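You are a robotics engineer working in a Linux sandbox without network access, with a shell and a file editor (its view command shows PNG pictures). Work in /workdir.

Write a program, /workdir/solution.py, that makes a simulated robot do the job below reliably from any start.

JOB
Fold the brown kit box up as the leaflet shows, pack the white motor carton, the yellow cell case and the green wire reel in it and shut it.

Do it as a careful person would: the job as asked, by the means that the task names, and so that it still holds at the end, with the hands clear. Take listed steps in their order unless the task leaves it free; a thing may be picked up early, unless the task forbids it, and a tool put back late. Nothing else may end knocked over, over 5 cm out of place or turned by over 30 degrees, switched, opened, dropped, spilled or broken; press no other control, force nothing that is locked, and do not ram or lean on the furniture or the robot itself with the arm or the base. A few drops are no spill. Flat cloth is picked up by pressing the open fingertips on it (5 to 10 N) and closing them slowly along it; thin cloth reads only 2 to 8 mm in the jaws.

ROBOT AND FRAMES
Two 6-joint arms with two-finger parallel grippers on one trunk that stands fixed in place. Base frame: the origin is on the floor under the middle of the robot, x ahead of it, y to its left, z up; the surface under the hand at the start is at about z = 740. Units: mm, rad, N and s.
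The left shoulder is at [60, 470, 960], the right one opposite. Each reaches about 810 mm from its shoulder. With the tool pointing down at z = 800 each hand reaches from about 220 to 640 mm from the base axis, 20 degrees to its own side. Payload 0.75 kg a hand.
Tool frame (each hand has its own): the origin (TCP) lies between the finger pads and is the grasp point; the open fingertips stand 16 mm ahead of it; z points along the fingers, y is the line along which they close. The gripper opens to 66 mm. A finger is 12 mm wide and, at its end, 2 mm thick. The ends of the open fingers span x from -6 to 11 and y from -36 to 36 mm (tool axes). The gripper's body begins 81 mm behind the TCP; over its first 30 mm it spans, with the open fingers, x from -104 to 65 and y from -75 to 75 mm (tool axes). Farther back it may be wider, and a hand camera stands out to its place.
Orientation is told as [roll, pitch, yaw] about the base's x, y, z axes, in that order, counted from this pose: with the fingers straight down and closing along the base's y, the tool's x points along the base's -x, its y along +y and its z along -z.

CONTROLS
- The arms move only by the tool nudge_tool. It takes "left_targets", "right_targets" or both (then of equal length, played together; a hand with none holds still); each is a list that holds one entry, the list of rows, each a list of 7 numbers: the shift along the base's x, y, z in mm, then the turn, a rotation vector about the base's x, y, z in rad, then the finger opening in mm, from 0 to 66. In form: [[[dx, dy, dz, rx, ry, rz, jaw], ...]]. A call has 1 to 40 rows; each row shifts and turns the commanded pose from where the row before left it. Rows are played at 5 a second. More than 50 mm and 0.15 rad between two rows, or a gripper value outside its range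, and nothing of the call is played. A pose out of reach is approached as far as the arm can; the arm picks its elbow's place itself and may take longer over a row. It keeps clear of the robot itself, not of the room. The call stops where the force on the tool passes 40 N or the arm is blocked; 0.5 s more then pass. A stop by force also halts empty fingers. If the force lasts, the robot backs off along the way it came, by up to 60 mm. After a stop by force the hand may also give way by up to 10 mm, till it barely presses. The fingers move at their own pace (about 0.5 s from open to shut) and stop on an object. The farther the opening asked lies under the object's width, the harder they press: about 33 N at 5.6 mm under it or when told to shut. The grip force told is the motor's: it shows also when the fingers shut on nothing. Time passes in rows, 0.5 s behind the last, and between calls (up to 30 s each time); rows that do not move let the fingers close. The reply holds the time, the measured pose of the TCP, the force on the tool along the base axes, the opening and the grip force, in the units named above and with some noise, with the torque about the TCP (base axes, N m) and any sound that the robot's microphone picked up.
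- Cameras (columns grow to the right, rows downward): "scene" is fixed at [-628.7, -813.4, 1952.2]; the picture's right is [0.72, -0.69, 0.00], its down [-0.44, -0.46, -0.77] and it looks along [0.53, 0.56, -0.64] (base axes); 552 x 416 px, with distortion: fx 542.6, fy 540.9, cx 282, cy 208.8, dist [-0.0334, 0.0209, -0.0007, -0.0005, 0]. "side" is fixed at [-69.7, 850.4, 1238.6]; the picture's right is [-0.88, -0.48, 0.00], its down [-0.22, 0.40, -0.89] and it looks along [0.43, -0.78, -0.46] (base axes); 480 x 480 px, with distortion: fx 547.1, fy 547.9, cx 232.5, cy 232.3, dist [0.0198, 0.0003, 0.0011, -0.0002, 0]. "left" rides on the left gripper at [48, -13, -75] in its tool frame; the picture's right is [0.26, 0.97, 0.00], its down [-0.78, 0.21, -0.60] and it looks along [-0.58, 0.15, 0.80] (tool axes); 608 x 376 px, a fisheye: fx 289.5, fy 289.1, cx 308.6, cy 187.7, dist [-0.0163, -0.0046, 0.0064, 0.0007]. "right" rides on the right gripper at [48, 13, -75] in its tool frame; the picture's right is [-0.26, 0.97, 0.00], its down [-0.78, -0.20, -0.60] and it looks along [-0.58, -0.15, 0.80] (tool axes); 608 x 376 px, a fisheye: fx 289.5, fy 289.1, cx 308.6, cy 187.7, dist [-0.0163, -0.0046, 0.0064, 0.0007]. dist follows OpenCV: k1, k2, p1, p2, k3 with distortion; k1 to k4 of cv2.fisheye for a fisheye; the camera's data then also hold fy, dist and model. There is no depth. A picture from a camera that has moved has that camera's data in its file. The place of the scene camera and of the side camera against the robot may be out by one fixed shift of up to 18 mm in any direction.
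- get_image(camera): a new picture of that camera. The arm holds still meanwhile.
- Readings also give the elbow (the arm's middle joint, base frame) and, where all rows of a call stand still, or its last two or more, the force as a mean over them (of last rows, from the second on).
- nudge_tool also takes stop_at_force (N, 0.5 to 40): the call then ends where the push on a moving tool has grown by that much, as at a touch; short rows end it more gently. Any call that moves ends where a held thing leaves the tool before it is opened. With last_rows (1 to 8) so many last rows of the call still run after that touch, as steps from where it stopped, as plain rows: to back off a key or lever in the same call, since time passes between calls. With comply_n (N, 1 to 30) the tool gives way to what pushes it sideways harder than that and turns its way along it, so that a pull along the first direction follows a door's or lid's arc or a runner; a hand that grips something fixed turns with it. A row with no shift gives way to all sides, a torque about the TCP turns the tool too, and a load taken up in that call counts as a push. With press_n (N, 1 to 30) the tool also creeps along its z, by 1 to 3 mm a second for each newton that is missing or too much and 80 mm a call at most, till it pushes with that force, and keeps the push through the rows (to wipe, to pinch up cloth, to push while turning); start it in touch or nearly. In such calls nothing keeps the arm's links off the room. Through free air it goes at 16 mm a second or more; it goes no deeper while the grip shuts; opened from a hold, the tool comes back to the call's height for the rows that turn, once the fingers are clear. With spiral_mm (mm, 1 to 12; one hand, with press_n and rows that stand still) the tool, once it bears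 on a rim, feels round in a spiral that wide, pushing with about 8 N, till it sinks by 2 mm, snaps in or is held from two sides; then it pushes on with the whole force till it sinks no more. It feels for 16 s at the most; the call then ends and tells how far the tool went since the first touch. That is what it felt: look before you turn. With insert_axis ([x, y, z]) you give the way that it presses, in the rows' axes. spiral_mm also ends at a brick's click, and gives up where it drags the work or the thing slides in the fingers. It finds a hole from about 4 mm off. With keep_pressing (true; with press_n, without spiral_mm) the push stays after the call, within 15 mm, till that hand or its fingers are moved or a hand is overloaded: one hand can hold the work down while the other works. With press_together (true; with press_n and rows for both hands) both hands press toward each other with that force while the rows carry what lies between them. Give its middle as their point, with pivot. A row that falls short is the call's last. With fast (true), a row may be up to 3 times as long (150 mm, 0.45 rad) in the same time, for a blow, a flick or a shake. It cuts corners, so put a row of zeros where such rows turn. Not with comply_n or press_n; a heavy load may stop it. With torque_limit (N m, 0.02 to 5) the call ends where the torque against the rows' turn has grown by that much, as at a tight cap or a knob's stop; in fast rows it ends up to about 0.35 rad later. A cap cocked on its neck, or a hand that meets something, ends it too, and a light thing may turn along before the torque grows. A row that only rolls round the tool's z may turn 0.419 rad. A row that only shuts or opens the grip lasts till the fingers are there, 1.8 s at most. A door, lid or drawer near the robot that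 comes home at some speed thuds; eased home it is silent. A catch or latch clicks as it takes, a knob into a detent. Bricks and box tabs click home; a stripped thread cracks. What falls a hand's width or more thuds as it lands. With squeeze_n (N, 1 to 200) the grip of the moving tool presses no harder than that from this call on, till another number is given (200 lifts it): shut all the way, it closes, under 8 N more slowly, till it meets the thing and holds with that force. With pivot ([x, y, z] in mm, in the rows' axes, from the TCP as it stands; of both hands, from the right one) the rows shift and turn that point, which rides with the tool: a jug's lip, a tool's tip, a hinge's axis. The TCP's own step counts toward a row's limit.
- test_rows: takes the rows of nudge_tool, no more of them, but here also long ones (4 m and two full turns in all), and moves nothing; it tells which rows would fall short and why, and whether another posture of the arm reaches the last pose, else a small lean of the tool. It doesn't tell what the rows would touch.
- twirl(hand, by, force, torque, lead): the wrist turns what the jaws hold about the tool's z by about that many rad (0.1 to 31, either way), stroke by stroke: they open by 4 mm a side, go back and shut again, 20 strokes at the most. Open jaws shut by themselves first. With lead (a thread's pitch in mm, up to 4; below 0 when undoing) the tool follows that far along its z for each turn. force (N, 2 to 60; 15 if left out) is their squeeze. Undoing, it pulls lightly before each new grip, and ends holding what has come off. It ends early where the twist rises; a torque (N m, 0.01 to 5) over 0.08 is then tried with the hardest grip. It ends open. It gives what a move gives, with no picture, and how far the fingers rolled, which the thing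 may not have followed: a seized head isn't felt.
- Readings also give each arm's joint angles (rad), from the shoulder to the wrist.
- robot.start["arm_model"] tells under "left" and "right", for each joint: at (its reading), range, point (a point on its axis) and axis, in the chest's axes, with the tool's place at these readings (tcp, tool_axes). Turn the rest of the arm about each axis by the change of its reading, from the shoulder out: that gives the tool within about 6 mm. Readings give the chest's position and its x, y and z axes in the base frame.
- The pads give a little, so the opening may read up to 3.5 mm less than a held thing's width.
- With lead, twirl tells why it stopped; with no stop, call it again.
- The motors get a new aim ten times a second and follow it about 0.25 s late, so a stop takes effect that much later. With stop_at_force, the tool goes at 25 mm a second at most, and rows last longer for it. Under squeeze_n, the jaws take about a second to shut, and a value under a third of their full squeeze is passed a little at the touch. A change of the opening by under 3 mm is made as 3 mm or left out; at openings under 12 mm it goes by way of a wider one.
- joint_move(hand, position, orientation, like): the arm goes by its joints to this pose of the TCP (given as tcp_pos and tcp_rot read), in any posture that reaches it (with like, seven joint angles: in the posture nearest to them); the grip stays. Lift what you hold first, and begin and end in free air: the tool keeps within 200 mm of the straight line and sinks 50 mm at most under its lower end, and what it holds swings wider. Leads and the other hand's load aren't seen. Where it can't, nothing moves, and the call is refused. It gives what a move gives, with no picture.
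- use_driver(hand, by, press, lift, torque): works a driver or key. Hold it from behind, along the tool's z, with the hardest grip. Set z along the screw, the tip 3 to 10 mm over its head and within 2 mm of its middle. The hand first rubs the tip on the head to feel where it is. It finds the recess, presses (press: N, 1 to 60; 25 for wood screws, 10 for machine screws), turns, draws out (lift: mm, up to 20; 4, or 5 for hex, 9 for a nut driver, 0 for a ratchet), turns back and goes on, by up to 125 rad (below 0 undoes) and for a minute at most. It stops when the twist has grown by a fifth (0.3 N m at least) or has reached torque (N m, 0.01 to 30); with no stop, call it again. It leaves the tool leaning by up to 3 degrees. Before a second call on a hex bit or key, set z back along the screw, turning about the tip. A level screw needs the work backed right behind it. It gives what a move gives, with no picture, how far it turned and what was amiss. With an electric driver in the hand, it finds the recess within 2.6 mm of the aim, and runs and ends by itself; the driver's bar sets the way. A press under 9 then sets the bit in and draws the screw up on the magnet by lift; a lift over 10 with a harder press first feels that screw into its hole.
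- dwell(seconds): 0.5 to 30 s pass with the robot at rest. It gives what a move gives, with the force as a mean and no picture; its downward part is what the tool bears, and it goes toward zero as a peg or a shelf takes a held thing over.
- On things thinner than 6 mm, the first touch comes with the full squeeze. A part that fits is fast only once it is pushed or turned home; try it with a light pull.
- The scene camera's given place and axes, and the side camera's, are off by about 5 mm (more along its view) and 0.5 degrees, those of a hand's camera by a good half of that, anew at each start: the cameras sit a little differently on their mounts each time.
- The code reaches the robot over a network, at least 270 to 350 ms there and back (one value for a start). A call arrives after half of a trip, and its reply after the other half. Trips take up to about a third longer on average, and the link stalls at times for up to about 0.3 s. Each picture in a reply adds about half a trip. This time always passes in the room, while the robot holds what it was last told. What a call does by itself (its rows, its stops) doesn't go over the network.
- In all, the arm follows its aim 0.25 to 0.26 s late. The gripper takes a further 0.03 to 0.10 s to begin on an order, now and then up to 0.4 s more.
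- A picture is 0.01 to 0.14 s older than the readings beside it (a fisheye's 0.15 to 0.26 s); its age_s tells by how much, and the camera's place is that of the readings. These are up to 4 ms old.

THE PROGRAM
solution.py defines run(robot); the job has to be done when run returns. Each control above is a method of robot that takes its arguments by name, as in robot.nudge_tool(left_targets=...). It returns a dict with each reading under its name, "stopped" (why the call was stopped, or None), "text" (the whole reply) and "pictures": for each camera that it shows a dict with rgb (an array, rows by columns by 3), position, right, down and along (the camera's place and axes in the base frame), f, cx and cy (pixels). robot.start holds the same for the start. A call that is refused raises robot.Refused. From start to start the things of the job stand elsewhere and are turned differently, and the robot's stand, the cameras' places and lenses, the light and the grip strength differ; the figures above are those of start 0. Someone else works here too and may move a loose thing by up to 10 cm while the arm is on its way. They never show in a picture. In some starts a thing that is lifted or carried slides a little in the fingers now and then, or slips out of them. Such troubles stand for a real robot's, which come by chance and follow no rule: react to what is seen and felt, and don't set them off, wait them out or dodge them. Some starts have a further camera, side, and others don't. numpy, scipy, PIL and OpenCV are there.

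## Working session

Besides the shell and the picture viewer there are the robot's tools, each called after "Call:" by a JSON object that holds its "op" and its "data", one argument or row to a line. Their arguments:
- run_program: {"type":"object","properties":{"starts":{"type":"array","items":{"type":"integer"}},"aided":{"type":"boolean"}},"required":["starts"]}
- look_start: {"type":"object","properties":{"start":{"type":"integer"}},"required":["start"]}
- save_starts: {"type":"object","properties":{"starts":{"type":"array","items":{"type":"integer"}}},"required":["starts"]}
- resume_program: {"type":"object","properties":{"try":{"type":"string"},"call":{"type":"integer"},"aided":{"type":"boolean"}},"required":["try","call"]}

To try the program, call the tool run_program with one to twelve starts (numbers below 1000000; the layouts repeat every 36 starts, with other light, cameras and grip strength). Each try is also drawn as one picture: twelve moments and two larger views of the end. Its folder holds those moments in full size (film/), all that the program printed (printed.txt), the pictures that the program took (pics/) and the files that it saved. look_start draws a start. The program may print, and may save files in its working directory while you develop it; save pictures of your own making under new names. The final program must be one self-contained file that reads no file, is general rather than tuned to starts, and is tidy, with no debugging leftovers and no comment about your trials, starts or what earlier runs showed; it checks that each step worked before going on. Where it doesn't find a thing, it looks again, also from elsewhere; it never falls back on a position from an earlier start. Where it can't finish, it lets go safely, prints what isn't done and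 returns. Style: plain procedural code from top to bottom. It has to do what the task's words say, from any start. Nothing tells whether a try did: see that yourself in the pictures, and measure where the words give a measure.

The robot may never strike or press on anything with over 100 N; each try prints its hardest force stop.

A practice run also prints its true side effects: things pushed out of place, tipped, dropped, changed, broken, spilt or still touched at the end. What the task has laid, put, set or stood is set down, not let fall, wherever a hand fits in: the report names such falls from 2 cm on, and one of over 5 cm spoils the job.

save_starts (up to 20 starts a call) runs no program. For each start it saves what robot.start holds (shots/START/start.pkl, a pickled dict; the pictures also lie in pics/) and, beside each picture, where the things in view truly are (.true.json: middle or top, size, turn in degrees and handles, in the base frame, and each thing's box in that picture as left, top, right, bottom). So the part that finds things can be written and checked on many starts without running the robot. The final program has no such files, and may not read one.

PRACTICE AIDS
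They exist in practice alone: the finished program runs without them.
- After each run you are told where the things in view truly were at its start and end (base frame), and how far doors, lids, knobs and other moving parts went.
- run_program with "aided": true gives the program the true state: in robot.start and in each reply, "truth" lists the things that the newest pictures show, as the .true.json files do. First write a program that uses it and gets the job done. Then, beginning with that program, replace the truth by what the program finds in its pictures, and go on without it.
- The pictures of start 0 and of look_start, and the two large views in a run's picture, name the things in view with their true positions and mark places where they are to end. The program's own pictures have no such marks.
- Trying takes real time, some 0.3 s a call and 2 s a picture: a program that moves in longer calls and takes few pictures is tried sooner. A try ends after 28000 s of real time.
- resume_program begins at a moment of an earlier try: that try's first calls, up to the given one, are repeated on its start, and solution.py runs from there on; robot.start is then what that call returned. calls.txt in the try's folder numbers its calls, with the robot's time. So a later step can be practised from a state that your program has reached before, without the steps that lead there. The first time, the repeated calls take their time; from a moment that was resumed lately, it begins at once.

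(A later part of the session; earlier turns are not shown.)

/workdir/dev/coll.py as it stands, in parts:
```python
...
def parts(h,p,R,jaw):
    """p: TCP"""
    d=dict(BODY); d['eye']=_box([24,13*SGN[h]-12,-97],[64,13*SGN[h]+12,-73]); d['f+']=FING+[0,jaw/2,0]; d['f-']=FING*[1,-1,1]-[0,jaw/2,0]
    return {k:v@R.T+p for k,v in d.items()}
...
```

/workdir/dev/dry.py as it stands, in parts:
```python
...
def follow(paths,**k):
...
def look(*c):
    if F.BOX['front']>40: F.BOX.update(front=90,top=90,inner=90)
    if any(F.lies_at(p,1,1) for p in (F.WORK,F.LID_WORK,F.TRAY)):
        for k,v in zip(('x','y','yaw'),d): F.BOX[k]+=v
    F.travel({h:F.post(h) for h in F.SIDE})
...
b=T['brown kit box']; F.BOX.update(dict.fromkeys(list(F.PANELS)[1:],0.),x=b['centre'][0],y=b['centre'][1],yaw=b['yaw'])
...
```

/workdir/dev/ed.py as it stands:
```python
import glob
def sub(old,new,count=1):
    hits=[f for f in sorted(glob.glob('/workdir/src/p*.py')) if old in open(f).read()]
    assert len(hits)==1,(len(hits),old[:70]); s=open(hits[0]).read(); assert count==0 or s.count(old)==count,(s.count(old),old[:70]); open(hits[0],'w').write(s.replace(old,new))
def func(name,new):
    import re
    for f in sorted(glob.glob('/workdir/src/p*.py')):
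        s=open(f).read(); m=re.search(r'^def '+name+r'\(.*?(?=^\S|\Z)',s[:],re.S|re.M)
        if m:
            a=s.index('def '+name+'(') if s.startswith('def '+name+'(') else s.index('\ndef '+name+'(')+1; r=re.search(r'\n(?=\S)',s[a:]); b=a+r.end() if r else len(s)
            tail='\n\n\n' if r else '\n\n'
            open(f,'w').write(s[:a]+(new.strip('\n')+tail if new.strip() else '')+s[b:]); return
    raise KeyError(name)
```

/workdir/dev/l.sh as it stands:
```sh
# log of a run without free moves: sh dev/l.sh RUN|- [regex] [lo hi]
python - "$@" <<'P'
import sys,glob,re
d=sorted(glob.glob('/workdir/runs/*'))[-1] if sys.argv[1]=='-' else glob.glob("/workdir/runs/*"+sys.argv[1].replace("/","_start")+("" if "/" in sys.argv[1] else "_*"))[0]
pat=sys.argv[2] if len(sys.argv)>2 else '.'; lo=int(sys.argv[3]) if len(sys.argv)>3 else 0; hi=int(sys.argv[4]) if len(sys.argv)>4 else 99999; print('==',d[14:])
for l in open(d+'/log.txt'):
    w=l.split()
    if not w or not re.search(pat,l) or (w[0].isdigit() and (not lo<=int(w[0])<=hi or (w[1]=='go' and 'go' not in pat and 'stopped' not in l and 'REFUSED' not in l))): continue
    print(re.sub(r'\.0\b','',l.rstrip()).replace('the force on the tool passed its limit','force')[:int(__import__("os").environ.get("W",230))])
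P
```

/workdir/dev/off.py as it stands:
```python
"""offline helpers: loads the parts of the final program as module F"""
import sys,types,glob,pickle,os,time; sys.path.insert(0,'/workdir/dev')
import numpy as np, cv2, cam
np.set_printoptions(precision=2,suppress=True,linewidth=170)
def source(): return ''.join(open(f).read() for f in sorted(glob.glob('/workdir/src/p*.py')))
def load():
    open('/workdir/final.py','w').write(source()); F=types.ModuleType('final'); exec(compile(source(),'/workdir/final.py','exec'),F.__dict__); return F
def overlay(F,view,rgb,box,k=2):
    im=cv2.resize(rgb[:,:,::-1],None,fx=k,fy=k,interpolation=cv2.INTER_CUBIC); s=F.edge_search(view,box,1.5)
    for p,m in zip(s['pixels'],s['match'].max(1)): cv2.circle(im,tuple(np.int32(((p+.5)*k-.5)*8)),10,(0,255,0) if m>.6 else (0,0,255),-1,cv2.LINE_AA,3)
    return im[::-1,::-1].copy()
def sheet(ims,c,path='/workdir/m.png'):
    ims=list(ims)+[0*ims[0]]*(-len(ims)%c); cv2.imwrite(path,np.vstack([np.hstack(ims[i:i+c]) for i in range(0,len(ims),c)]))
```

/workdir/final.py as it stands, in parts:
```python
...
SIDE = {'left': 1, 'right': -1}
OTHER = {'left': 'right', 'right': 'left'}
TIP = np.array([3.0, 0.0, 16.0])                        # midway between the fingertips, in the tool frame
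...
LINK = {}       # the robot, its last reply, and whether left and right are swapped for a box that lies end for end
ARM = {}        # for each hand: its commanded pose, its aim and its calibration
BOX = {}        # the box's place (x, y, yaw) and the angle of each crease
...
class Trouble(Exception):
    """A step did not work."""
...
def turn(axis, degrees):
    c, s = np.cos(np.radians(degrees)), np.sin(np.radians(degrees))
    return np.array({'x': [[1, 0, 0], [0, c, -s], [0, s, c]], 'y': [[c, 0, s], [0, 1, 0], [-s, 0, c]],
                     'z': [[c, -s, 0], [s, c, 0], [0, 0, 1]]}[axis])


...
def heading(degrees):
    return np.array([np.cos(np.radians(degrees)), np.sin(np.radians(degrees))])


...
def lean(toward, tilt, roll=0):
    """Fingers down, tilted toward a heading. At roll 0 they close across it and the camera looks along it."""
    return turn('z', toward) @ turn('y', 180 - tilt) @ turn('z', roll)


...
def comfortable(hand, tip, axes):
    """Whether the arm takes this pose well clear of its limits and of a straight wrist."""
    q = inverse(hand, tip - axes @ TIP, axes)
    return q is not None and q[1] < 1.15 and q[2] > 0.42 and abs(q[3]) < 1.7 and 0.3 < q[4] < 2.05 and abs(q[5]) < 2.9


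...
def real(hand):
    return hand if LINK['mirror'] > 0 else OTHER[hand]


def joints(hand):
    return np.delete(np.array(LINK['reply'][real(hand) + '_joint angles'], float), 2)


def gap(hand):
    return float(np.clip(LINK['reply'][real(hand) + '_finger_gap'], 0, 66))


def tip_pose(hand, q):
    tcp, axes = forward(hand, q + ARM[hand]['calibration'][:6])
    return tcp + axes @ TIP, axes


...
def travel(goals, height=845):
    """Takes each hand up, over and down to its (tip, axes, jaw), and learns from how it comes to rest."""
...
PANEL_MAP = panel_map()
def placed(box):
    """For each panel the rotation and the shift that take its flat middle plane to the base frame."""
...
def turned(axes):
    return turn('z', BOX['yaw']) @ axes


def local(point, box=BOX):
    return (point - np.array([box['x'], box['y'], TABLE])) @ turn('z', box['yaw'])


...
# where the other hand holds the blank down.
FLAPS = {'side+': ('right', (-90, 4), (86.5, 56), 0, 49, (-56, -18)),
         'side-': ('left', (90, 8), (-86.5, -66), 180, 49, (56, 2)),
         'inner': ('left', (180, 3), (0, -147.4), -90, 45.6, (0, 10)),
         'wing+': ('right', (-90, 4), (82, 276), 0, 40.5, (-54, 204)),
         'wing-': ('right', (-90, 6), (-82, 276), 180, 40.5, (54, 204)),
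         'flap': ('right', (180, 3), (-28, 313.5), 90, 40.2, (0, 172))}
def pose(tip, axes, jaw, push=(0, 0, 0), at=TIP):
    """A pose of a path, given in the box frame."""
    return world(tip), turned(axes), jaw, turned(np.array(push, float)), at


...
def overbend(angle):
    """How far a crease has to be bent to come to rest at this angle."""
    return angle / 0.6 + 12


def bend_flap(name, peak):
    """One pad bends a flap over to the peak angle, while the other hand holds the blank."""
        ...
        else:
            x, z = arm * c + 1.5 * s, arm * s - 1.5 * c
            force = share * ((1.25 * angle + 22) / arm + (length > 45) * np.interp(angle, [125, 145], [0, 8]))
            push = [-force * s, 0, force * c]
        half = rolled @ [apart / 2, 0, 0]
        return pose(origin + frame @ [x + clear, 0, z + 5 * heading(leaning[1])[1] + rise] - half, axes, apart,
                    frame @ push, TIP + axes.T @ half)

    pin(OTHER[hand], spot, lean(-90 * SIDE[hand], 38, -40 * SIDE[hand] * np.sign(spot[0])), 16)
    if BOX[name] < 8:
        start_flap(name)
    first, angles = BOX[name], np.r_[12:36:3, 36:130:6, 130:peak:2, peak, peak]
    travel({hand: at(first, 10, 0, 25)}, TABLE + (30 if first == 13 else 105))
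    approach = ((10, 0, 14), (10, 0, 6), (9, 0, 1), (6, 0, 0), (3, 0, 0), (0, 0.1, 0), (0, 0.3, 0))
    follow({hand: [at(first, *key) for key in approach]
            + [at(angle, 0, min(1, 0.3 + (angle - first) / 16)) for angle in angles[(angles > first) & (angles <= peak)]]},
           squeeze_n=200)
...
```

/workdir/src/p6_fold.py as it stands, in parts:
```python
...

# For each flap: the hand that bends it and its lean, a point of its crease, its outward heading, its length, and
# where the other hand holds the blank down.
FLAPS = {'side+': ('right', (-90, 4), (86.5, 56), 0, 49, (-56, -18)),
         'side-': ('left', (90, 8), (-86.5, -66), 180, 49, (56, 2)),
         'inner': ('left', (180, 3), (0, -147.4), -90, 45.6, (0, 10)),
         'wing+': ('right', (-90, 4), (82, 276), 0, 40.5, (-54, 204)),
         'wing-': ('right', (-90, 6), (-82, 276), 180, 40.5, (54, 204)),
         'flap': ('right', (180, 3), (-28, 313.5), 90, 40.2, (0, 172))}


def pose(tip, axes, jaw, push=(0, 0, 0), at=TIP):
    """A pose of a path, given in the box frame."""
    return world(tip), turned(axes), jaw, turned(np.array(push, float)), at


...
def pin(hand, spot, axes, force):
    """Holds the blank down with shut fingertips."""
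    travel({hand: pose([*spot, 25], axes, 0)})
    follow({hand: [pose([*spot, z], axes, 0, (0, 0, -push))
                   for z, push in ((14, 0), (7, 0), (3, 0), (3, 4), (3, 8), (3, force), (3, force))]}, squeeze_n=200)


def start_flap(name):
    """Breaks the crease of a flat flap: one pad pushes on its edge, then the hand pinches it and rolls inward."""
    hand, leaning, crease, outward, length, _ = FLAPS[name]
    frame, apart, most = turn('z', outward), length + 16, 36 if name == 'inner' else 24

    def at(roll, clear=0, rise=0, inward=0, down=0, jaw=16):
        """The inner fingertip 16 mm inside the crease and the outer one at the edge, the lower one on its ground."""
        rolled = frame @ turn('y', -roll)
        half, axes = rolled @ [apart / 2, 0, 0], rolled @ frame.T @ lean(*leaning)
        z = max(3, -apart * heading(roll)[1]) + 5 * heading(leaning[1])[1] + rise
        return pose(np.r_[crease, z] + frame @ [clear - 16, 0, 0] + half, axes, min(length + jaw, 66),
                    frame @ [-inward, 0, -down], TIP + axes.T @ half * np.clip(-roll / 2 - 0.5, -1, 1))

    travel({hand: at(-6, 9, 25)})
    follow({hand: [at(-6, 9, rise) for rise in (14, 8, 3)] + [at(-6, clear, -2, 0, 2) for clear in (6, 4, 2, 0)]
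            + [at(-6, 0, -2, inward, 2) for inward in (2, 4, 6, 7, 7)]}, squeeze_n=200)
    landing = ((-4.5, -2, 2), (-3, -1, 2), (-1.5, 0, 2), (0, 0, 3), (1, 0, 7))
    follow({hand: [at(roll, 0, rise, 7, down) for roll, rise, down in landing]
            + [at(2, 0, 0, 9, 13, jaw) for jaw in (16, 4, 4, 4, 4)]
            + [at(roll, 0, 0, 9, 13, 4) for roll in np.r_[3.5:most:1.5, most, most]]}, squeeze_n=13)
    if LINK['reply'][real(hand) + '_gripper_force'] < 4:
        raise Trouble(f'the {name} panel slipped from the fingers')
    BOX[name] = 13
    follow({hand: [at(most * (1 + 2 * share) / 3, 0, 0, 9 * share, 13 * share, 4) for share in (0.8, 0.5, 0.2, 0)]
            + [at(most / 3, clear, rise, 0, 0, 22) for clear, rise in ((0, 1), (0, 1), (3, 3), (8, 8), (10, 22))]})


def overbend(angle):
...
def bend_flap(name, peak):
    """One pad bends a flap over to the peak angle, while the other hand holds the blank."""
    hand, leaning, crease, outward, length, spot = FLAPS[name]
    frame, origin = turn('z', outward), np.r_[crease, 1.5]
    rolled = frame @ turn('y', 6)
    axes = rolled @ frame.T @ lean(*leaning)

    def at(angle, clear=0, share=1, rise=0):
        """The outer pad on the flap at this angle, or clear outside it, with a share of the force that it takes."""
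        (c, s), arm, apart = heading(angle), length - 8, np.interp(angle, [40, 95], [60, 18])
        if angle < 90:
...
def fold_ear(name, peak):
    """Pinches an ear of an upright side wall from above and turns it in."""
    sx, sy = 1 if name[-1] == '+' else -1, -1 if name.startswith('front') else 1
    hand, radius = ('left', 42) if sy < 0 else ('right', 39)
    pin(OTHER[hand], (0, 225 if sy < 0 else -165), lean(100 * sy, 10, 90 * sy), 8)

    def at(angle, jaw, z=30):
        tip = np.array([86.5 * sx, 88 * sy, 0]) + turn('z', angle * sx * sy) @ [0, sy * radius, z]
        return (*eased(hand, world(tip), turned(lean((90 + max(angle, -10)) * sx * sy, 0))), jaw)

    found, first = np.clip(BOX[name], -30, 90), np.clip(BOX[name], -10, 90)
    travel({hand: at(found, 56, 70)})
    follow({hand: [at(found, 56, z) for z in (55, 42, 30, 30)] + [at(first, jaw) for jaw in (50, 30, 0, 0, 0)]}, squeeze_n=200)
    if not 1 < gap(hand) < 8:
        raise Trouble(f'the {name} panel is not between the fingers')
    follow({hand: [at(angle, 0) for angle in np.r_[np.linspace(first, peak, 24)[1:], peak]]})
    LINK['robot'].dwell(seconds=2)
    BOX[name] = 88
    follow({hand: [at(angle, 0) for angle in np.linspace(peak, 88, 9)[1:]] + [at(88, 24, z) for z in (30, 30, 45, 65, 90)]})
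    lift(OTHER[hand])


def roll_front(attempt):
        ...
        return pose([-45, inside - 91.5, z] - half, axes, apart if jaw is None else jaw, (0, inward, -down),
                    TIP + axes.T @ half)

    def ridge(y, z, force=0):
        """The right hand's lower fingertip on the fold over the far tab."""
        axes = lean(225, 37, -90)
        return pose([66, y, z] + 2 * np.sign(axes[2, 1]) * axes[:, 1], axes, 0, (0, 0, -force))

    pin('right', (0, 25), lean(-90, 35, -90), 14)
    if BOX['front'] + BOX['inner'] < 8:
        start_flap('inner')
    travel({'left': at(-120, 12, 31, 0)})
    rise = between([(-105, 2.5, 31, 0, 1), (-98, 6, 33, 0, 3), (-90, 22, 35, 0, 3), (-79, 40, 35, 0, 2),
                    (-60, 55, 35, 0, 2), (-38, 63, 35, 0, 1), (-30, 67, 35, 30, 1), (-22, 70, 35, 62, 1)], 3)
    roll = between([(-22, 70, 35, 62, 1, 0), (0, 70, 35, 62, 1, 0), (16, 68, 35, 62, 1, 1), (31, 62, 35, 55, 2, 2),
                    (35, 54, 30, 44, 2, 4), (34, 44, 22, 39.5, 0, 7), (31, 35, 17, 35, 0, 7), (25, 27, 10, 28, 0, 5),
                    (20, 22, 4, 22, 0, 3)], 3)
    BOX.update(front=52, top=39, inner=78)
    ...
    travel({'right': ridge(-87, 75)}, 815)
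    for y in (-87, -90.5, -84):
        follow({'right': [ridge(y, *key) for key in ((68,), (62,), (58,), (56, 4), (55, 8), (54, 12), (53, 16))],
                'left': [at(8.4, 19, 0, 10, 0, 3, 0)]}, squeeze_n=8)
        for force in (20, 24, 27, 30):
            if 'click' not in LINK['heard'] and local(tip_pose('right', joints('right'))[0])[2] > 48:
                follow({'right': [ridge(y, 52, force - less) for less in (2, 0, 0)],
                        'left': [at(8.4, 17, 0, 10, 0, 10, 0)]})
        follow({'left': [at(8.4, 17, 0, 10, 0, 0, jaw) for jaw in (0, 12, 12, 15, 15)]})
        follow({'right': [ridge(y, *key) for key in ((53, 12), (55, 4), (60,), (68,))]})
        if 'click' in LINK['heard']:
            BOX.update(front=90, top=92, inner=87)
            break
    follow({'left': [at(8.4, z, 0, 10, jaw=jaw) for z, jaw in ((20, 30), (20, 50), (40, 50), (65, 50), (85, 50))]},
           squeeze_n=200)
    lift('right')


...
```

```bash
cd /workdir; cat dev/coll.py; cat > dev/pinsearch.py <<'P'
import sys; sys.path.insert(0,'/workdir/dev')
import off, coll, numpy as np, itertools
from scipy.spatial import cKDTree
F=off.load(); F.LINK['mirror']=1
CELLS=np.argwhere(F.PANEL_MAP[::4,::4]<255)*4; CP=F.PANEL_MAP[CELLS[:,0],CELLS[:,1]]; CX=np.c_[CELLS[:,::-1]-400.,np.zeros(len(CELLS))]
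class R:
    def dwell(s,**k): pass
for name in ('side+','side-','wing+','wing-'):
    F.BOX.clear(); F.BOX.update(dict.fromkeys(list(F.PANELS)[1:],0.),**(F.WORK if name[0]=='s' else F.LID_WORK))
    if name!='side+': F.BOX.update({'side+':90,'front ear+':-42,'back ear+':-42})
    if name[0]=='w': F.BOX.update({'side-':90,'front':90,'top':90,'inner':90,**{n:88 for n in F.PANELS if 'ear' in n}})
    if name=='wing-': F.BOX['wing+']=53
    A,O=F.placed(F.BOX); tree=cKDTree(np.einsum('nij,nj->ni',A[CP],CX)+O[CP])
    hand,_,crease,out,length,spot=F.FLAPS[name]; poses=[]; other=F.OTHER[hand]
    F.follow=lambda p,**k: poses.extend(p[hand]); F.travel=lambda *a:0; F.pin=lambda *a:0; F.lift=lambda *a:0; F.LINK.update(robot=R(),reply={hand+'_gripper_force':9})
    F.bend_flap(name,160 if name[0]=='s' else 100)
    C=[coll.parts(hand,p[0]-p[1]@F.TIP,p[1],p[2]) for p in poses[::3]]; W=cKDTree(np.concatenate([v for c in C for v in c.values()]))
    res=[]; sx=np.sign(spot[0]); s=F.SIDE[hand]
    for x,dy,tilt,roll,head in itertools.product((56,68),(68,76),(30,34,38,42),(0,20,40,60,90),(0,15,30)):
        sp=(sx*x,crease[1]+s*dy if name!='x' else 0)
        sp=(sx*x,crease[1]-dy*(1 if hand=='right' else -1))
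        tip,ax=F.pose([*sp,3],F.lean(-90*s-head*s*sx,tilt,-roll*s*sx),0)[:2]
        if not F.comfortable(other,tip,ax): continue
        P=coll.parts(other,tip-ax@F.TIP,ax,0); pts=np.concatenate(list(P.values())); body=np.concatenate([v for k,v in P.items() if k[0]!='f'])
        g=W.query(pts)[0].min(); b=tree.query(body)[0].min(); plat=(body[body[:,2]<860][:,0].min() if (body[:,2]<860).any() else 999)-190
        res.append((min(g,b+12,plat),round(g),round(b),round(plat),x,dy,tilt,roll,head))
    print(name,*[r[1:] for r in sorted(res,reverse=True)[:6]]); print('   present',[r[1:] for r in res if r[4:]==(56,76 if name!='side-' else 68,38,40,0)])
    F=off.load(); F.LINK['mirror']=1
P
python dev/pinsearch.py
```

```text
from boxm import *
def _box(lo,hi,ds=12):
    g=[np.linspace(a,b,max(2,int((b-a)/ds)+2)) for a,b in zip(lo,hi)]; P=np.stack(np.meshgrid(*g,indexing='ij'),-1).reshape(-1,3)
    return P[((P==lo)|(P==hi)).any(1)]
def _finger():
    out=[]
    for z in list(np.arange(16,-20,-3.))+list(np.arange(-20,-80,-6.)):
        x0=np.interp(-z,[-16,55,62,80],[-2,-31,-24,-24]); x1=np.interp(-z,[-16,25,45,58,64,80],[8,19,26,26,18,18]); y0=np.interp(-z,[-16,5,70],[0,0,6]); y1=np.interp(-z,[-16,30,45,80],[2,23,27,28])
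        for x in np.linspace(x0,x1,4): out+=[(x,y0,z),(x,y1,z)]
        out+=[(x0,(y0+y1)/2,z),(x1,(y0+y1)/2,z)]
    return np.array(out)
FING=_finger()
BODY={'rail':_box([-42,-77,-108],[-5,77,-74]),'body':_box([-42,-22,-140],[26,22,-81]),'d405':np.r_[_box([-106,-24,-140],[-62,24,-88]),_box([-120,-24,-140],[-100,24,-110])],'wrist':_box([-35,-35,-225],[35,35,-140],20)}
def parts(h,p,R,jaw):
    """p: TCP"""
    d=dict(BODY); d['eye']=_box([24,13*SGN[h]-12,-97],[64,13*SGN[h]+12,-73]); d['f+']=FING+[0,jaw/2,0]; d['f-']=FING*[1,-1,1]-[0,jaw/2,0]
    return {k:v@R.T+p for k,v in d.items()}
from scipy.spatial import cKDTree
def handgap(a,b):
    A=np.concatenate(list(a.values())); na=np.concatenate([[k]*len(v) for k,v in a.items()]); B=np.concatenate(list(b.values())); nb=np.concatenate([[k]*len(v) for k,v in b.items()])
    d,j=cKDTree(B).query(A); i=d.argmin(); return d[i],na[i],nb[j[i]]
side+ (53, 37, 249, 68, 76, 42, 40, 30) (48, 37, 237, 56, 76, 42, 40, 30) (51, 36, 262, 68, 76, 42, 60, 30) (46, 36, 262, 68, 68, 42, 60, 30) (45, 37, 249, 68, 68, 42, 40, 30) (45, 41, 233, 68, 76, 30, 90, 15)
   present [(22, 43, 216, 56, 76, 38, 40, 0)]
side- (32, 17, 50, 56, 76, 34, 60, 15) (27, 15, 62, 68, 76, 34, 40, 0) (31, 14, 40, 68, 76, 30, 60, 15) (26, 14, 40, 68, 68, 30, 60, 15) (25, 14, 58, 56, 76, 30, 40, 15) (25, 17, 50, 56, 68, 34, 60, 15)
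   present [(22, 12, 74, 56, 68, 38, 40, 0)]
wing+ (36, 25, 213, 68, 68, 38, 60, 0) (36, 25, 213, 68, 76, 34, 60, 0) (41, 23, 213, 68, 76, 38, 60, 0) (42, 21, 213, 68, 68, 42, 60, 0) (42, 18, 213, 68, 76, 42, 60, 0) (29, 29, 213, 68, 68, 34, 60, 0)
   present [(14, 26, 208, 56, 76, 38, 40, 0)]
wing- (39, 20, 36, 68, 76, 34, 60, 0) (40, 20, 36, 68, 68, 38, 60, 0) (32, 27, 36, 68, 68, 34, 60, 0) (32, 26, 36, 68, 76, 30, 60, 0) (31, 42, 48, 68, 76, 30, 0, 30) (30, 23, 32, 68, 68, 30, 60, 15)
   present [(13, 2, 66, 56, 76, 38, 40, 0)]
```

```bash
cd /workdir/dev; python - <<'P'
from ed import *
sub("(-56, -18))","(-68, -20))"); sub("(56, 2))","(66, 10))"); sub("(-54, 204))","(-68, 202))"); sub("(54, 204))","(68, 202))")
sub("lean(-90 * SIDE[hand], 38, -40 * SIDE[hand] * np.sign(spot[0])), 16)","lean(-90 * SIDE[hand], 35, -60 * SIDE[hand] * np.sign(spot[0])), 16)")
P
cd ..; python dev/dry.py 2>&1 | tail -30
cat > solution.py <<'P'
import sys; sys.path.insert(0,'/workdir/dev')
import harness
from harness import F,log,H
def go():
    F.bend_flap('side-',F.overbend(89)); F.look('side-')
def run(robot): harness.go(robot,'truth',('077',102),go)
P
```

```text
pin 823 ['box 4 right rail back ear+']
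bend_flap 895 ['box 4 right rail back ear+']
start_flap 844 ['aim hands 13 d405 wrist']
bend_flap 886 ['aim hands 12 d405 rail']
bend_flap 886 {'hands 5 d405 rail'} [0.7 0.7 1.5 0.1 0.8 0.6]
bend_flap 886 {'hands 6 d405 rail'} [0.7 0.7 1.5 0.1 0.8 0.7]
bend_flap 893 ['aim hands 12 d405 rail']
raise_lid 1008 ['aim hands 20 rail f-']
slide_tray 1021 ['box 9 left wrist wing+']
ok 191 calls 500
```

Call:
{"op": "resume_program", "data": {
  "try": "077_start8",
  "call": 102,
  "aided": true
}}

```text
start 8: the program ran to its end; ended at 318 s after 5 calls; force stops 0; side effects: kit box is still touched; kit box right back ear is still touched; picture: runs/084_start8/film.png
truly, at the start (base frame, mm): brown kit box middle [441.0, 72.0, 741.0], turned 174.0 degrees; white motor carton middle [570.0, 294.0, 755.0], turned 59.0 degrees; brown kit box inside top [441.0, 70.0, 743.0], turned 174.0 degrees; yellow cell case middle [561.0, -455.0, 751.0], turned -21.0 degrees; green wire reel middle [534.0, 426.0, 754.0], turned -53.0 degrees; brown kit box right lid wing middle [317.0, -147.0, 741.0], turned to 0.0 degrees (shut 90.0, open 0.0); brown kit box right back ear middle [319.0, -32.0, 741.0], turned to 0.0 degrees (shut 90.0, open 0.0); brown kit box lid middle [418.0, -154.0, 741.0], turned to 0.0 degrees (shut 90.0, open 0.0); brown kit box back wall middle [429.0, -44.0, 741.0], turned to -0.0 degrees (shut 90.0, open 0.0); brown kit box right front ear middle [343.0, 200.0, 741.0], turned to -0.0 degrees (shut 90.0, open 0.0); brown kit box front wall middle [453.0, 188.0, 741.0], turned to -0.0 degrees (shut 90.0, open 0.0); brown kit box wall top middle [456.0, 215.0, 741.0], turned to -0.0 degrees (shut 90.0, open 0.0); brown kit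 box lid flap middle [407.0, -260.0, 741.0], turned to 0.0 degrees (shut 90.0, open 0.0); brown kit box inner wall middle [459.0, 243.0, 741.0], turned to 0.0 degrees (shut 90.0, open 0.0); brown kit box right side middle [330.0, 83.0, 741.0], turned to 0.0 degrees (shut 90.0, open 0.0); brown kit box left lid wing middle [518.0, -168.0, 741.0], turned to 0.0 degrees (shut 90.0, open 0.0)
truly, at the end (base frame, mm): brown kit box middle [413.0, 61.0, 741.0], turned 179.0 degrees; white motor carton middle [602.0, 340.0, 755.0], turned -1.0 degrees; brown kit box inside top [413.0, 59.0, 743.0], turned 179.0 degrees; yellow cell case middle [561.0, -455.0, 751.0], turned -21.0 degrees; green wire reel middle [534.0, 426.0, 754.0], turned -53.0 degrees; brown kit box right side middle [323.0, 63.0, 766.0], turned to 82.1 degrees (shut 90.0, open 0.0); brown kit box left side middle [524.0, 59.0, 741.0], turned to 0.1 degrees (shut 90.0, open 0.0); brown kit box left front ear middle [527.0, 176.0, 742.0], turned to 0.1 degrees (shut 90.0, open 0.0); brown kit box right back ear middle [303.0, -46.0, 763.0], turned to -40.4 degrees (shut 90.0, open 0.0); brown kit box front wall middle [416.0, 177.0, 742.0], turned to 0.1 degrees (shut 90.0, open 0.0); brown kit box back wall middle [411.0, -55.0, 741.0], turned to 0.1 degrees (shut 90.0, open 0.0); brown kit box wall top middle [416.0, 205.0, 742.0], turned to -0.0 degrees (shut 90.0, open 0.0); brown kit box right front ear middle [308.0, 174.0, 763.0], turned to -38.6 degrees (shut 90.0, open 0.0); brown kit box inner wall middle [417.0, 232.0, 742.0], turned to -0.0 degrees (shut 90.0, open 0.0); brown kit box left back ear middle [522.0, -57.0, 742.0], turned to 0.2 degrees (shut 90.0, open 0.0); brown kit box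 right lid wing middle [307.0, -168.0, 742.0], turned to 0.1 degrees (shut 90.0, open 0.0)
truly, parts that move: brown kit box right lid wing turns from 90 (shut) to 0 (open) degrees: 0 at the start, 0 to 0.1 on the way, 0.1 at the end; brown kit box right back ear turns from 90 (shut) to 0 (open) degrees: 0 at the start, -42.9 to 0 on the way, -40.4 at the end; brown kit box lid turns from 90 (shut) to 0 (open) degrees: 0 at the start, -0.1 to 0 on the way, -0 at the end; brown kit box back wall turns from 90 (shut) to 0 (open) degrees: -0 at the start, -0 to 0.1 on the way, 0.1 at the end; brown kit box right front ear turns from 90 (shut) to 0 (open) degrees: -0 at the start, -42.9 to -0 on the way, -38.6 at the end; brown kit box front wall turns from 90 (shut) to 0 (open) degrees: -0 at the start, -0 to 0.1 on the way, 0.1 at the end; brown kit box wall top turns from 90 (shut) to 0 (open) degrees: -0 at the start, -0 to -0 on the way, -0 at the end; brown kit box lid flap turns from 90 (shut) to 0 (open) degrees: 0 at the start, 0 to 0 on the way, 0 at the end
trouble the side- panel slipped from the fingers
```

```bash
cd /workdir; W=210 sh dev/l.sh - .
```

```text
== 084_start8
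104 pin:823 r [61.4 8.1 5] d[-4.6 -1.9 2] r[-0.3 0.3 -0.6] F[-4 -4 22] g0
106 start_flap:841 l [-103.6 -66.6 3.3] d[-0.7 -0.6 1.2] r[0.2 -0.2 0.2] F[-14 1 8] g66
107 start_flap:844 l [-88.5 -61.1 12.9] d[11.7 4.9 -4.1] r[-0.4 -1.7 -0.1] F[-1 0 19] g52.2
TROUBLE the side- panel slipped from the fingers
wall 7 t 317.3
```

```bash
cd /workdir; ls runs | tail -3; grep -n "FLAPS = " -A6 src/p6_fold.py; cat > solution.py <<'P'
import sys; sys.path.insert(0,'/workdir/dev')
import harness
from harness import F,log,H
def go():
    name='side-'; hand,spot=F.FLAPS[name][::5]
    F.pin(F.OTHER[hand],spot,F.lean(-90*F.SIDE[hand],34,-40*F.SIDE[hand]*(1 if spot[0]>0 else -1)),16)
    harness.angles=lambda b,t=None:f"{b[name]:.1f}"
    H['split']=2; H['cam']='left'
    F.start_flap(name)
def run(robot): harness.go(robot,'truth',('077',102),go)
P
```

```text
082_start8
083_start14
084_start8
10:FLAPS = {'side+': ('right', (-90, 4), (86.5, 56), 0, 49, (-68, -20)),
11-         'side-': ('left', (90, 8), (-86.5, -66), 180, 49, (66, 10)),
12-         'inner': ('left', (180, 3), (0, -147.4), -90, 45.6, (0, 10)),
13-         'wing+': ('right', (-90, 4), (82, 276), 0, 40.5, (-68, 202)),
14-         'wing-': ('right', (-90, 6), (-82, 276), 180, 40.5, (68, 202)),
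15-         'flap': ('right', (180, 3), (-28, 313.5), 90, 40.2, (0, 172))}
16-
```

Call:
{"op": "resume_program", "data": {
  "try": "077_start8",
  "call": 102,
  "aided": true
}}

```text
start 8: the program ran to its end; ended at 344 s after 41 calls; force stops 0; side effects: kit box is still touched; kit box right side is still touched; picture: runs/085_start8/film.png
truly, at the start (base frame, mm): brown kit box middle [441.0, 72.0, 741.0], turned 174.0 degrees; white motor carton middle [570.0, 294.0, 755.0], turned 59.0 degrees; brown kit box inside top [441.0, 70.0, 743.0], turned 174.0 degrees; yellow cell case middle [561.0, -455.0, 751.0], turned -21.0 degrees; green wire reel middle [534.0, 426.0, 754.0], turned -53.0 degrees; brown kit box right lid wing middle [317.0, -147.0, 741.0], turned to 0.0 degrees (shut 90.0, open 0.0); brown kit box right back ear middle [319.0, -32.0, 741.0], turned to 0.0 degrees (shut 90.0, open 0.0); brown kit box lid middle [418.0, -154.0, 741.0], turned to 0.0 degrees (shut 90.0, open 0.0); brown kit box back wall middle [429.0, -44.0, 741.0], turned to -0.0 degrees (shut 90.0, open 0.0); brown kit box right front ear middle [343.0, 200.0, 741.0], turned to -0.0 degrees (shut 90.0, open 0.0); brown kit box front wall middle [453.0, 188.0, 741.0], turned to -0.0 degrees (shut 90.0, open 0.0); brown kit box wall top middle [456.0, 215.0, 741.0], turned to -0.0 degrees (shut 90.0, open 0.0); brown kit box lid flap middle [407.0, -260.0, 741.0], turned to 0.0 degrees (shut 90.0, open 0.0); brown kit box inner wall middle [459.0, 243.0, 741.0], turned to 0.0 degrees (shut 90.0, open 0.0); brown kit box right side middle [330.0, 83.0, 741.0], turned to 0.0 degrees (shut 90.0, open 0.0); brown kit box left lid wing middle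 [518.0, -168.0, 741.0], turned to 0.0 degrees (shut 90.0, open 0.0)
truly, at the end (base frame, mm): brown kit box middle [414.0, 61.0, 741.0], turned 179.0 degrees; white motor carton middle [602.0, 340.0, 755.0], turned -1.0 degrees; brown kit box inside top [414.0, 59.0, 743.0], turned 179.0 degrees; yellow cell case middle [561.0, -455.0, 751.0], turned -21.0 degrees; green wire reel middle [534.0, 426.0, 754.0], turned -53.0 degrees; brown kit box right side middle [325.0, 63.0, 766.0], turned to 82.6 degrees (shut 90.0, open 0.0); brown kit box left side middle [525.0, 59.0, 741.0], turned to 0.1 degrees (shut 90.0, open 0.0); brown kit box left front ear middle [527.0, 176.0, 742.0], turned to 0.1 degrees (shut 90.0, open 0.0); brown kit box right back ear middle [305.0, -46.0, 763.0], turned to -41.0 degrees (shut 90.0, open 0.0); brown kit box front wall middle [416.0, 177.0, 742.0], turned to 0.1 degrees (shut 90.0, open 0.0); brown kit box back wall middle [412.0, -55.0, 741.0], turned to 0.1 degrees (shut 90.0, open 0.0); brown kit box wall top middle [417.0, 205.0, 742.0], turned to -0.0 degrees (shut 90.0, open 0.0); brown kit box right front ear middle [308.0, 174.0, 763.0], turned to -39.1 degrees (shut 90.0, open 0.0); brown kit box inner wall middle [417.0, 233.0, 742.0], turned to -0.0 degrees (shut 90.0, open 0.0); brown kit box left back ear middle [523.0, -57.0, 742.0], turned to 0.2 degrees (shut 90.0, open 0.0); brown kit box right lid wing middle [309.0, -168.0, 742.0], turned to 0.1 degrees (shut 90.0, open 0.0)
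truly, parts that move: brown kit box right lid wing turns from 90 (shut) to 0 (open) degrees: 0 at the start, 0 to 0.1 on the way, 0.1 at the end; brown kit box right back ear turns from 90 (shut) to 0 (open) degrees: 0 at the start, -42.9 to 0 on the way, -41 at the end; brown kit box lid turns from 90 (shut) to 0 (open) degrees: 0 at the start, -0.1 to 0 on the way, -0 at the end; brown kit box back wall turns from 90 (shut) to 0 (open) degrees: -0 at the start, -0 to 0.1 on the way, 0.1 at the end; brown kit box right front ear turns from 90 (shut) to 0 (open) degrees: -0 at the start, -42.9 to -0 on the way, -39.1 at the end; brown kit box front wall turns from 90 (shut) to 0 (open) degrees: -0 at the start, -0 to 0.1 on the way, 0.1 at the end; brown kit box wall top turns from 90 (shut) to 0 (open) degrees: -0 at the start, -0 to -0 on the way, -0 at the end; brown kit box lid flap turns from 90 (shut) to 0 (open) degrees: 0 at the start, 0 to 0 on the way, 0 at the end
trouble the side- panel slipped from the fingers
```

```bash
cd /workdir; python - <<'P'
import glob,pickle,sys,re; sys.path.insert(0,'dev')
import off,numpy as np
F=off.load(); d=sorted(glob.glob('runs/*'))[-1]; rec=pickle.load(open(d+'/rec.pkl','rb')); F.LINK['mirror']=1
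for i,x in enumerate(rec):
    if x['kind']=='move' and x['at'].startswith('start_flap') and not x['free']:
        F.ARM.update(x['st']['ARM']); F.BOX.update(x['st']['BOX']); F.LINK['reply']=x['r']; tip,ax=F.tip_pose('left',F.joints('left')); g=F.gap('left')
        fr=F.turn('z',180); c=(F.local(tip)-[-86.5,0,0])@fr; a=ax[:,1]@F.turned(fr); a*=np.sign(a[0]); b=rec[i+1]['box']
        print(x['n'],'in %.1f %.1f out %.1f %.1f'%(*(c-a*g/2)[::2],*(c+a*g/2)[::2]),'roll %.1f'%np.degrees(np.arcsin(a[2])),'F',np.round(np.array(x['r']['left_force'])),'grip',x['r']['left_gripper_force'],'| angle %.1f box %.1f %.1f %.1f'%(b['side-'],b['x'],b['y'],b['yaw']%360))
P
```

```text
106 in -7.8 15.1 out 57.8 8.1 roll -6.2 F [ 4. -2.  3.] grip 0.2 | angle 0.3 box 414.1 61.2 179.2
108 in -9.1 6.7 out 56.6 0.1 roll -5.7 F [15. -9. -1.] grip 0.0 | angle 0.3 box 414.1 61.2 179.2
110 in -11.6 5.9 out 54.0 -0.5 roll -5.5 F [16. -9. -1.] grip 0.1 | angle 0.3 box 414.1 61.2 179.2
112 in -13.8 7.2 out 51.9 0.6 roll -5.7 F [17. -8.  2.] grip 0.0 | angle 0.3 box 414.1 61.2 179.2
114 in -16.8 6.9 out 48.8 -0.3 roll -6.2 F [20. -6.  7.] grip 0.3 | angle 0.3 box 414.1 61.2 179.2
116 in -17.6 7.1 out 48.0 -0.3 roll -6.4 F [10.  2.  6.] grip 0.1 | angle 0.3 box 414.1 61.3 179.2
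118 in -20.9 4.9 out 44.9 0.4 roll -4.0 F [15. -6.  2.] grip 0.0 | angle 0.3 box 414.1 61.3 179.2
120 in -23.9 1.8 out 42.0 0.5 roll -1.1 F [15. -6. -0.] grip 0.1 | angle 0.3 box 414.1 61.3 179.2
122 in -23.9 2.2 out 41.7 3.5 roll 1.1 F [13. -5. 14.] grip 0.0 | angle 0.3 box 414.1 61.3 179.2
124 in -23.9 1.9 out 28.7 2.1 roll 0.3 F [-10.  10.  16.] grip 2.3 | angle 0.0 box 414.1 61.3 179.1
126 in -23.4 2.4 out 29.2 2.8 roll 0.4 F [-10.   8.  16.] grip 2.3 | angle 0.0 box 414.1 61.3 179.1
128 in -23.2 2.1 out 29.1 4.8 roll 2.9 F [ 5. -0. 18.] grip 1.5 | angle 0.1 box 414.2 61.2 179.0
130 in -23.5 2.2 out 28.6 7.7 roll 6.1 F [ 3.  1. 19.] grip 1.8 | angle 0.1 box 414.2 61.2 179.0
132 in -23.4 1.6 out 28.1 9.6 roll 8.9 F [ 3.  0. 19.] grip 1.5 | angle 0.1 box 414.3 61.1 179.0
134 in -23.2 2.5 out 27.7 13.3 roll 12.0 F [ 2.  1. 19.] grip 0.4 | angle 0.1 box 414.3 61.1 179.0
136 in -22.8 2.9 out 27.4 16.4 roll 15.0 F [ 2.  1. 19.] grip 0.1 | angle 0.1 box 414.3 61.1 179.0
138 in -23.4 2.2 out 25.8 18.0 roll 17.8 F [ 2.  0. 20.] grip 0.1 | angle 0.1 box 414.3 61.0 178.9
140 in -22.8 2.7 out 25.3 21.4 roll 21.2 F [ 0.  0. 19.] grip 0.1 | angle 0.1 box 414.3 61.0 178.9
142 in -23.0 2.6 out 24.8 22.1 roll 22.2 F [ 1.  1. 20.] grip 0.0 | angle 0.1 box 414.3 61.0 178.9
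```

```bash
cd /workdir/dev; python - <<'P'
from ed import *
import re
s=open('/workdir/src/p6_fold.py').read()
a=s.index('# For each flap'); b=s.index('def pose(')
s=s[:a]+'''# For each flap: the hand that bends it and its lean, a point of its crease, its outward heading, its length, and
# the place and the lean of the other hand, which holds the blank down.
FLAPS = {'side+': ('right', (-90, 4), (86.5, 56), 0, 49, (-60, -20), (90, 36, -50)),
         'side-': ('left', (90, 8), (-86.5, -66), 180, 49, (54, 10), (-90, 34, -45)),
         'inner': ('left', (180, 3), (0, -147.4), -90, 45.6, (0, 25), (-90, 35, -90)),
         'wing+': ('right', (-90, 4), (82, 276), 0, 40.5, (-66, 202), (90, 36, -60)),
         'wing-': ('right', (-90, 6), (-82, 276), 180, 40.5, (66, 202), (90, 35, 60)),
         'flap': ('right', (180, 3), (-28, 313.5), 90, 40.2, (0, 172), (90, 38, 0))}


'''+s[b:]
open('/workdir/src/p6_fold.py','w').write(s)
func('start_flap','''
def start_flap(name):
    """Breaks the crease of a flat flap: one pad pushes on its edge, then the hand pinches it and rolls inward."""
    hand, leaning, crease, outward, length, _, _ = FLAPS[name]
    frame, apart, most = turn('z', outward), length + 16, 36 if name == 'inner' else 24

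    def at(roll, clear=0, rise=0, inward=0, down=0, jaw=16):
        """The inner fingertip 16 mm inside the crease and the outer one at the edge, the lower one on its ground."""
        rolled = frame @ turn('y', -roll)
        half, axes = rolled @ [apart / 2, 0, 0], rolled @ frame.T @ lean(*leaning)
        z = max(3, -apart * heading(roll)[1]) + 5 * heading(leaning[1])[1] + rise
        return pose(np.r_[crease, z] + frame @ [clear - 16, 0, 0] + half, axes, min(length + jaw, 66),
                    frame @ [-inward, 0, -down], TIP + axes.T @ half * np.clip(-roll / 2 - 1.3, -1, 1))

    travel({hand: at(-6, 9, 25)})
    follow({hand: [at(-6, 9, rise, 0, down) for rise, down in ((14, 0), (8, 0), (3, 0), (0, 3), (0, 6), (0, 8))]
            + [at(-6, clear, 0, 3, 8) for clear in (7, 5, 3, 1, 0)] + [at(-6, 0, 0, inward, 8) for inward in (5, 7, 9, 11, 11)]},
           squeeze_n=200)
    follow({hand: [at(roll, 0, 0, 10, down) for roll, down in ((-4.5, 8), (-3, 9), (-1.5, 11))]
            + [at(-0.5, 0, 0, 10, 14, jaw) for jaw in (16, 3, 3, 3, 3)]
            + [at(roll, 0, 0, 10, 14, 3) for roll in np.r_[1:most:1.5, most, most]]}, squeeze_n=14)
    if LINK['reply'][real(hand) + '_gripper_force'] < 4:
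        raise Trouble(f'the {name} panel slipped from the fingers')
    BOX[name] = 13
    follow({hand: [at(most * (1 + 2 * share) / 3, 0, 0, 10 * share, 14 * share, 3) for share in (0.8, 0.5, 0.2, 0)]
            + [at(most / 3, clear, rise, 0, 0, 22) for clear, rise in ((0, 1), (0, 1), (3, 3), (8, 8), (10, 22))]})
''')
sub("hand, leaning, crease, outward, length, spot = FLAPS[name]","hand, leaning, crease, outward, length, _, _ = FLAPS[name]")
sub("    pin(OTHER[hand], spot, lean(-90 * SIDE[hand], 35, -60 * SIDE[hand] * np.sign(spot[0])), 16)\n","    pin(OTHER[hand], *FLAPS[name][5:], 17)\n")
sub("    pin('right', (0, 25), lean(-90, 35, -90), 14)\n","    pin('right', *FLAPS['inner'][5:], 17)\n")
sub("pin(OTHER[hand], (0, 225 if sy < 0 else -165), lean(100 * sy, 10, 90 * sy), 8)","pin(OTHER[hand], (0, 225 if sy < 0 else -165), (100 * sy, 10, 90 * sy), 8)")
func('pin','''
def pin(hand, spot, leaning, force):
    """Holds the blank down with shut fingertips."""
    travel({hand: pose([*spot, 25], lean(*leaning), 0)})
    follow({hand: [pose([*spot, z], lean(*leaning), 0, (0, 0, -push))
                   for z, push in ((14, 0), (7, 0), (3, 0), (3, 4), (3, 8), (3, force), (3, force))]}, squeeze_n=200)
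''')
sub("""        follow({'left': [at(8.4, 17, 0, 10, 0, 0, jaw) for jaw in (0, 12, 12, 15, 15)]})
""","""        follow({'left': [at(8.4, 17, 0, 10, 0, 0, jaw) for jaw in (0, 12, 12, 15, 15)]})
        if 'click' in LINK['heard']:
            follow({'right': [ridge(y, 51, force) for force in (25, 27, 27, 27)]})
""")
P
cd ..; python dev/dry.py 2>&1 | tail -12
cat > dev/sf.py <<'P'
import glob,pickle,sys,re; sys.path.insert(0,'/workdir/dev')
import off,numpy as np
F=off.load(); d=sorted(glob.glob('/workdir/runs/*'))[-1]; rec=pickle.load(open(d+'/rec.pkl','rb')); name=sys.argv[1]; hand,_,crease,out=F.FLAPS[name][:4]
for i,x in enumerate(rec[:-1]):
    if x['kind']=='move' and x['at'].startswith('start_flap') and not x['free'] and rec[i+1]['kind']=='pic':
        F.LINK['mirror']=x['st']['mirror']; F.ARM.update(x['st']['ARM']); F.BOX.update(x['st']['BOX']); F.LINK['reply']=x['r']; tip,ax=F.tip_pose(hand,F.joints(hand)); g=F.gap(hand)
        fr=F.turn('z',out); c=(F.local(tip)-[*crease,0])@fr; a=ax[:,1]@F.turned(fr); a*=np.sign(a[0]); b=rec[i+1]['box']
        print(x['n'],'in %.1f %.1f out %.1f %.1f'%(*(c-a*g/2)[::2],*(c+a*g/2)[::2]),'roll %.1f'%np.degrees(np.arcsin(a[2])),'F %.0f %.0f %.0f'%tuple(np.array(x['r'][hand+'_force'])@F.turned(fr)),'grip',x['r'][hand+'_gripper_force'],'| %.1f box %.1f %.1f %.1f'%(b[name],b['x'],b['y'],b['yaw']%360))
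P
cat > solution.py <<'P'
import sys; sys.path.insert(0,'/workdir/dev')
import harness
from harness import F,log,H
def go():
    name='side-'; hand=F.FLAPS[name][0]
    F.pin(F.OTHER[hand],*F.FLAPS[name][5:],17)
    H['split']=2; H['cam']=hand
    F.start_flap(name)
def run(robot): harness.go(robot,'truth',('077',102),go)
P
```

```text
start_flap 844 {'hands 6 rail d405'} [ 0.9  1.2  0.8  0.3  1.5 -0.7]
start_flap 844 ['aim hands 19 d405 wrist']
bend_flap 886 ['aim hands 19 d405 rail']
bend_flap 893 ['aim hands 20 d405 rail']
raise_lid 1010 ['aim hands 20 rail f-']
slide_tray 1023 ['box 9 left wrist wing+']
ok 191 calls 505
```

Call:
{"op": "resume_program", "data": {
  "try": "077_start8",
  "call": 102,
  "aided": true
}}

```text
start 8: the program ran to its end; ended at 363 s after 55 calls; force stops 0; side effects: kit box is still touched; picture: runs/086_start8/film.png
truly, at the start (base frame, mm): brown kit box middle [441.0, 72.0, 741.0], turned 174.0 degrees; white motor carton middle [570.0, 294.0, 755.0], turned 59.0 degrees; brown kit box inside top [441.0, 70.0, 743.0], turned 174.0 degrees; yellow cell case middle [561.0, -455.0, 751.0], turned -21.0 degrees; green wire reel middle [534.0, 426.0, 754.0], turned -53.0 degrees; brown kit box right lid wing middle [317.0, -147.0, 741.0], turned to 0.0 degrees (shut 90.0, open 0.0); brown kit box right back ear middle [319.0, -32.0, 741.0], turned to 0.0 degrees (shut 90.0, open 0.0); brown kit box lid middle [418.0, -154.0, 741.0], turned to 0.0 degrees (shut 90.0, open 0.0); brown kit box back wall middle [429.0, -44.0, 741.0], turned to -0.0 degrees (shut 90.0, open 0.0); brown kit box right front ear middle [343.0, 200.0, 741.0], turned to -0.0 degrees (shut 90.0, open 0.0); brown kit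 box front wall middle [453.0, 188.0, 741.0], turned to -0.0 degrees (shut 90.0, open 0.0); brown kit box wall top middle [456.0, 215.0, 741.0], turned to -0.0 degrees (shut 90.0, open 0.0); brown kit box lid flap middle [407.0, -260.0, 741.0], turned to 0.0 degrees (shut 90.0, open 0.0); brown kit box inner wall middle [459.0, 243.0, 741.0], turned to 0.0 degrees (shut 90.0, open 0.0); brown kit box right side middle [330.0, 83.0, 741.0], turned to 0.0 degrees (shut 90.0, open 0.0); brown kit box left lid wing middle [518.0, -168.0, 741.0], turned to 0.0 degrees (shut 90.0, open 0.0)
truly, at the end (base frame, mm): brown kit box middle [417.0, 61.0, 741.0], turned 179.0 degrees; white motor carton middle [602.0, 340.0, 755.0], turned -1.0 degrees; brown kit box inside top [417.0, 60.0, 743.0], turned 179.0 degrees; yellow cell case middle [561.0, -455.0, 751.0], turned -21.0 degrees; green wire reel middle [534.0, 426.0, 754.0], turned -53.0 degrees; brown kit box right side middle [330.0, 63.0, 766.0], turned to 89.2 degrees (shut 90.0, open 0.0); brown kit box left front ear middle [530.0, 176.0, 747.0], turned to 0.1 degrees (shut 90.0, open 0.0); brown kit box left side middle [528.0, 59.0, 747.0], turned to 13.4 degrees (shut 90.0, open 0.0); brown kit box right back ear middle [310.0, -45.0, 766.0], turned to -42.9 degrees (shut 90.0, open 0.0); brown kit box back wall middle [415.0, -55.0, 742.0], turned to 0.2 degrees (shut 90.0, open 0.0); brown kit box front wall middle [420.0, 177.0, 742.0], turned to 0.1 degrees (shut 90.0, open 0.0); brown kit box right front ear middle [313.0, 173.0, 766.0], turned to -42.8 degrees (shut 90.0, open 0.0); brown kit box wall top middle [420.0, 205.0, 742.0], turned to -0.0 degrees (shut 90.0, open 0.0); brown kit box inner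 wall middle [421.0, 233.0, 742.0], turned to -0.0 degrees (shut 90.0, open 0.0); brown kit box left back ear middle [525.0, -57.0, 747.0], turned to 0.2 degrees (shut 90.0, open 0.0); brown kit box lid middle [413.0, -166.0, 742.0], turned to -0.2 degrees (shut 90.0, open 0.0)
truly, parts that move: brown kit box right lid wing turns from 90 (shut) to 0 (open) degrees: 0 at the start, 0 to 0.1 on the way, 0.1 at the end; brown kit box right back ear turns from 90 (shut) to 0 (open) degrees: 0 at the start, -42.9 to 0 on the way, -42.9 at the end; brown kit box lid turns from 90 (shut) to 0 (open) degrees: 0 at the start, -0.2 to 0 on the way, -0.2 at the end; brown kit box back wall turns from 90 (shut) to 0 (open) degrees: -0 at the start, -0 to 0.2 on the way, 0.2 at the end; brown kit box right front ear turns from 90 (shut) to 0 (open) degrees: -0 at the start, -42.9 to -0 on the way, -42.8 at the end; brown kit box front wall turns from 90 (shut) to 0 (open) degrees: -0 at the start, -0 to 0.1 on the way, 0.1 at the end; brown kit box wall top turns from 90 (shut) to 0 (open) degrees: -0 at the start, -0 to -0 on the way, -0 at the end; brown kit box lid flap turns from 90 (shut) to 0 (open) degrees: 0 at the start, 0 to 0 on the way, 0 at the end
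```

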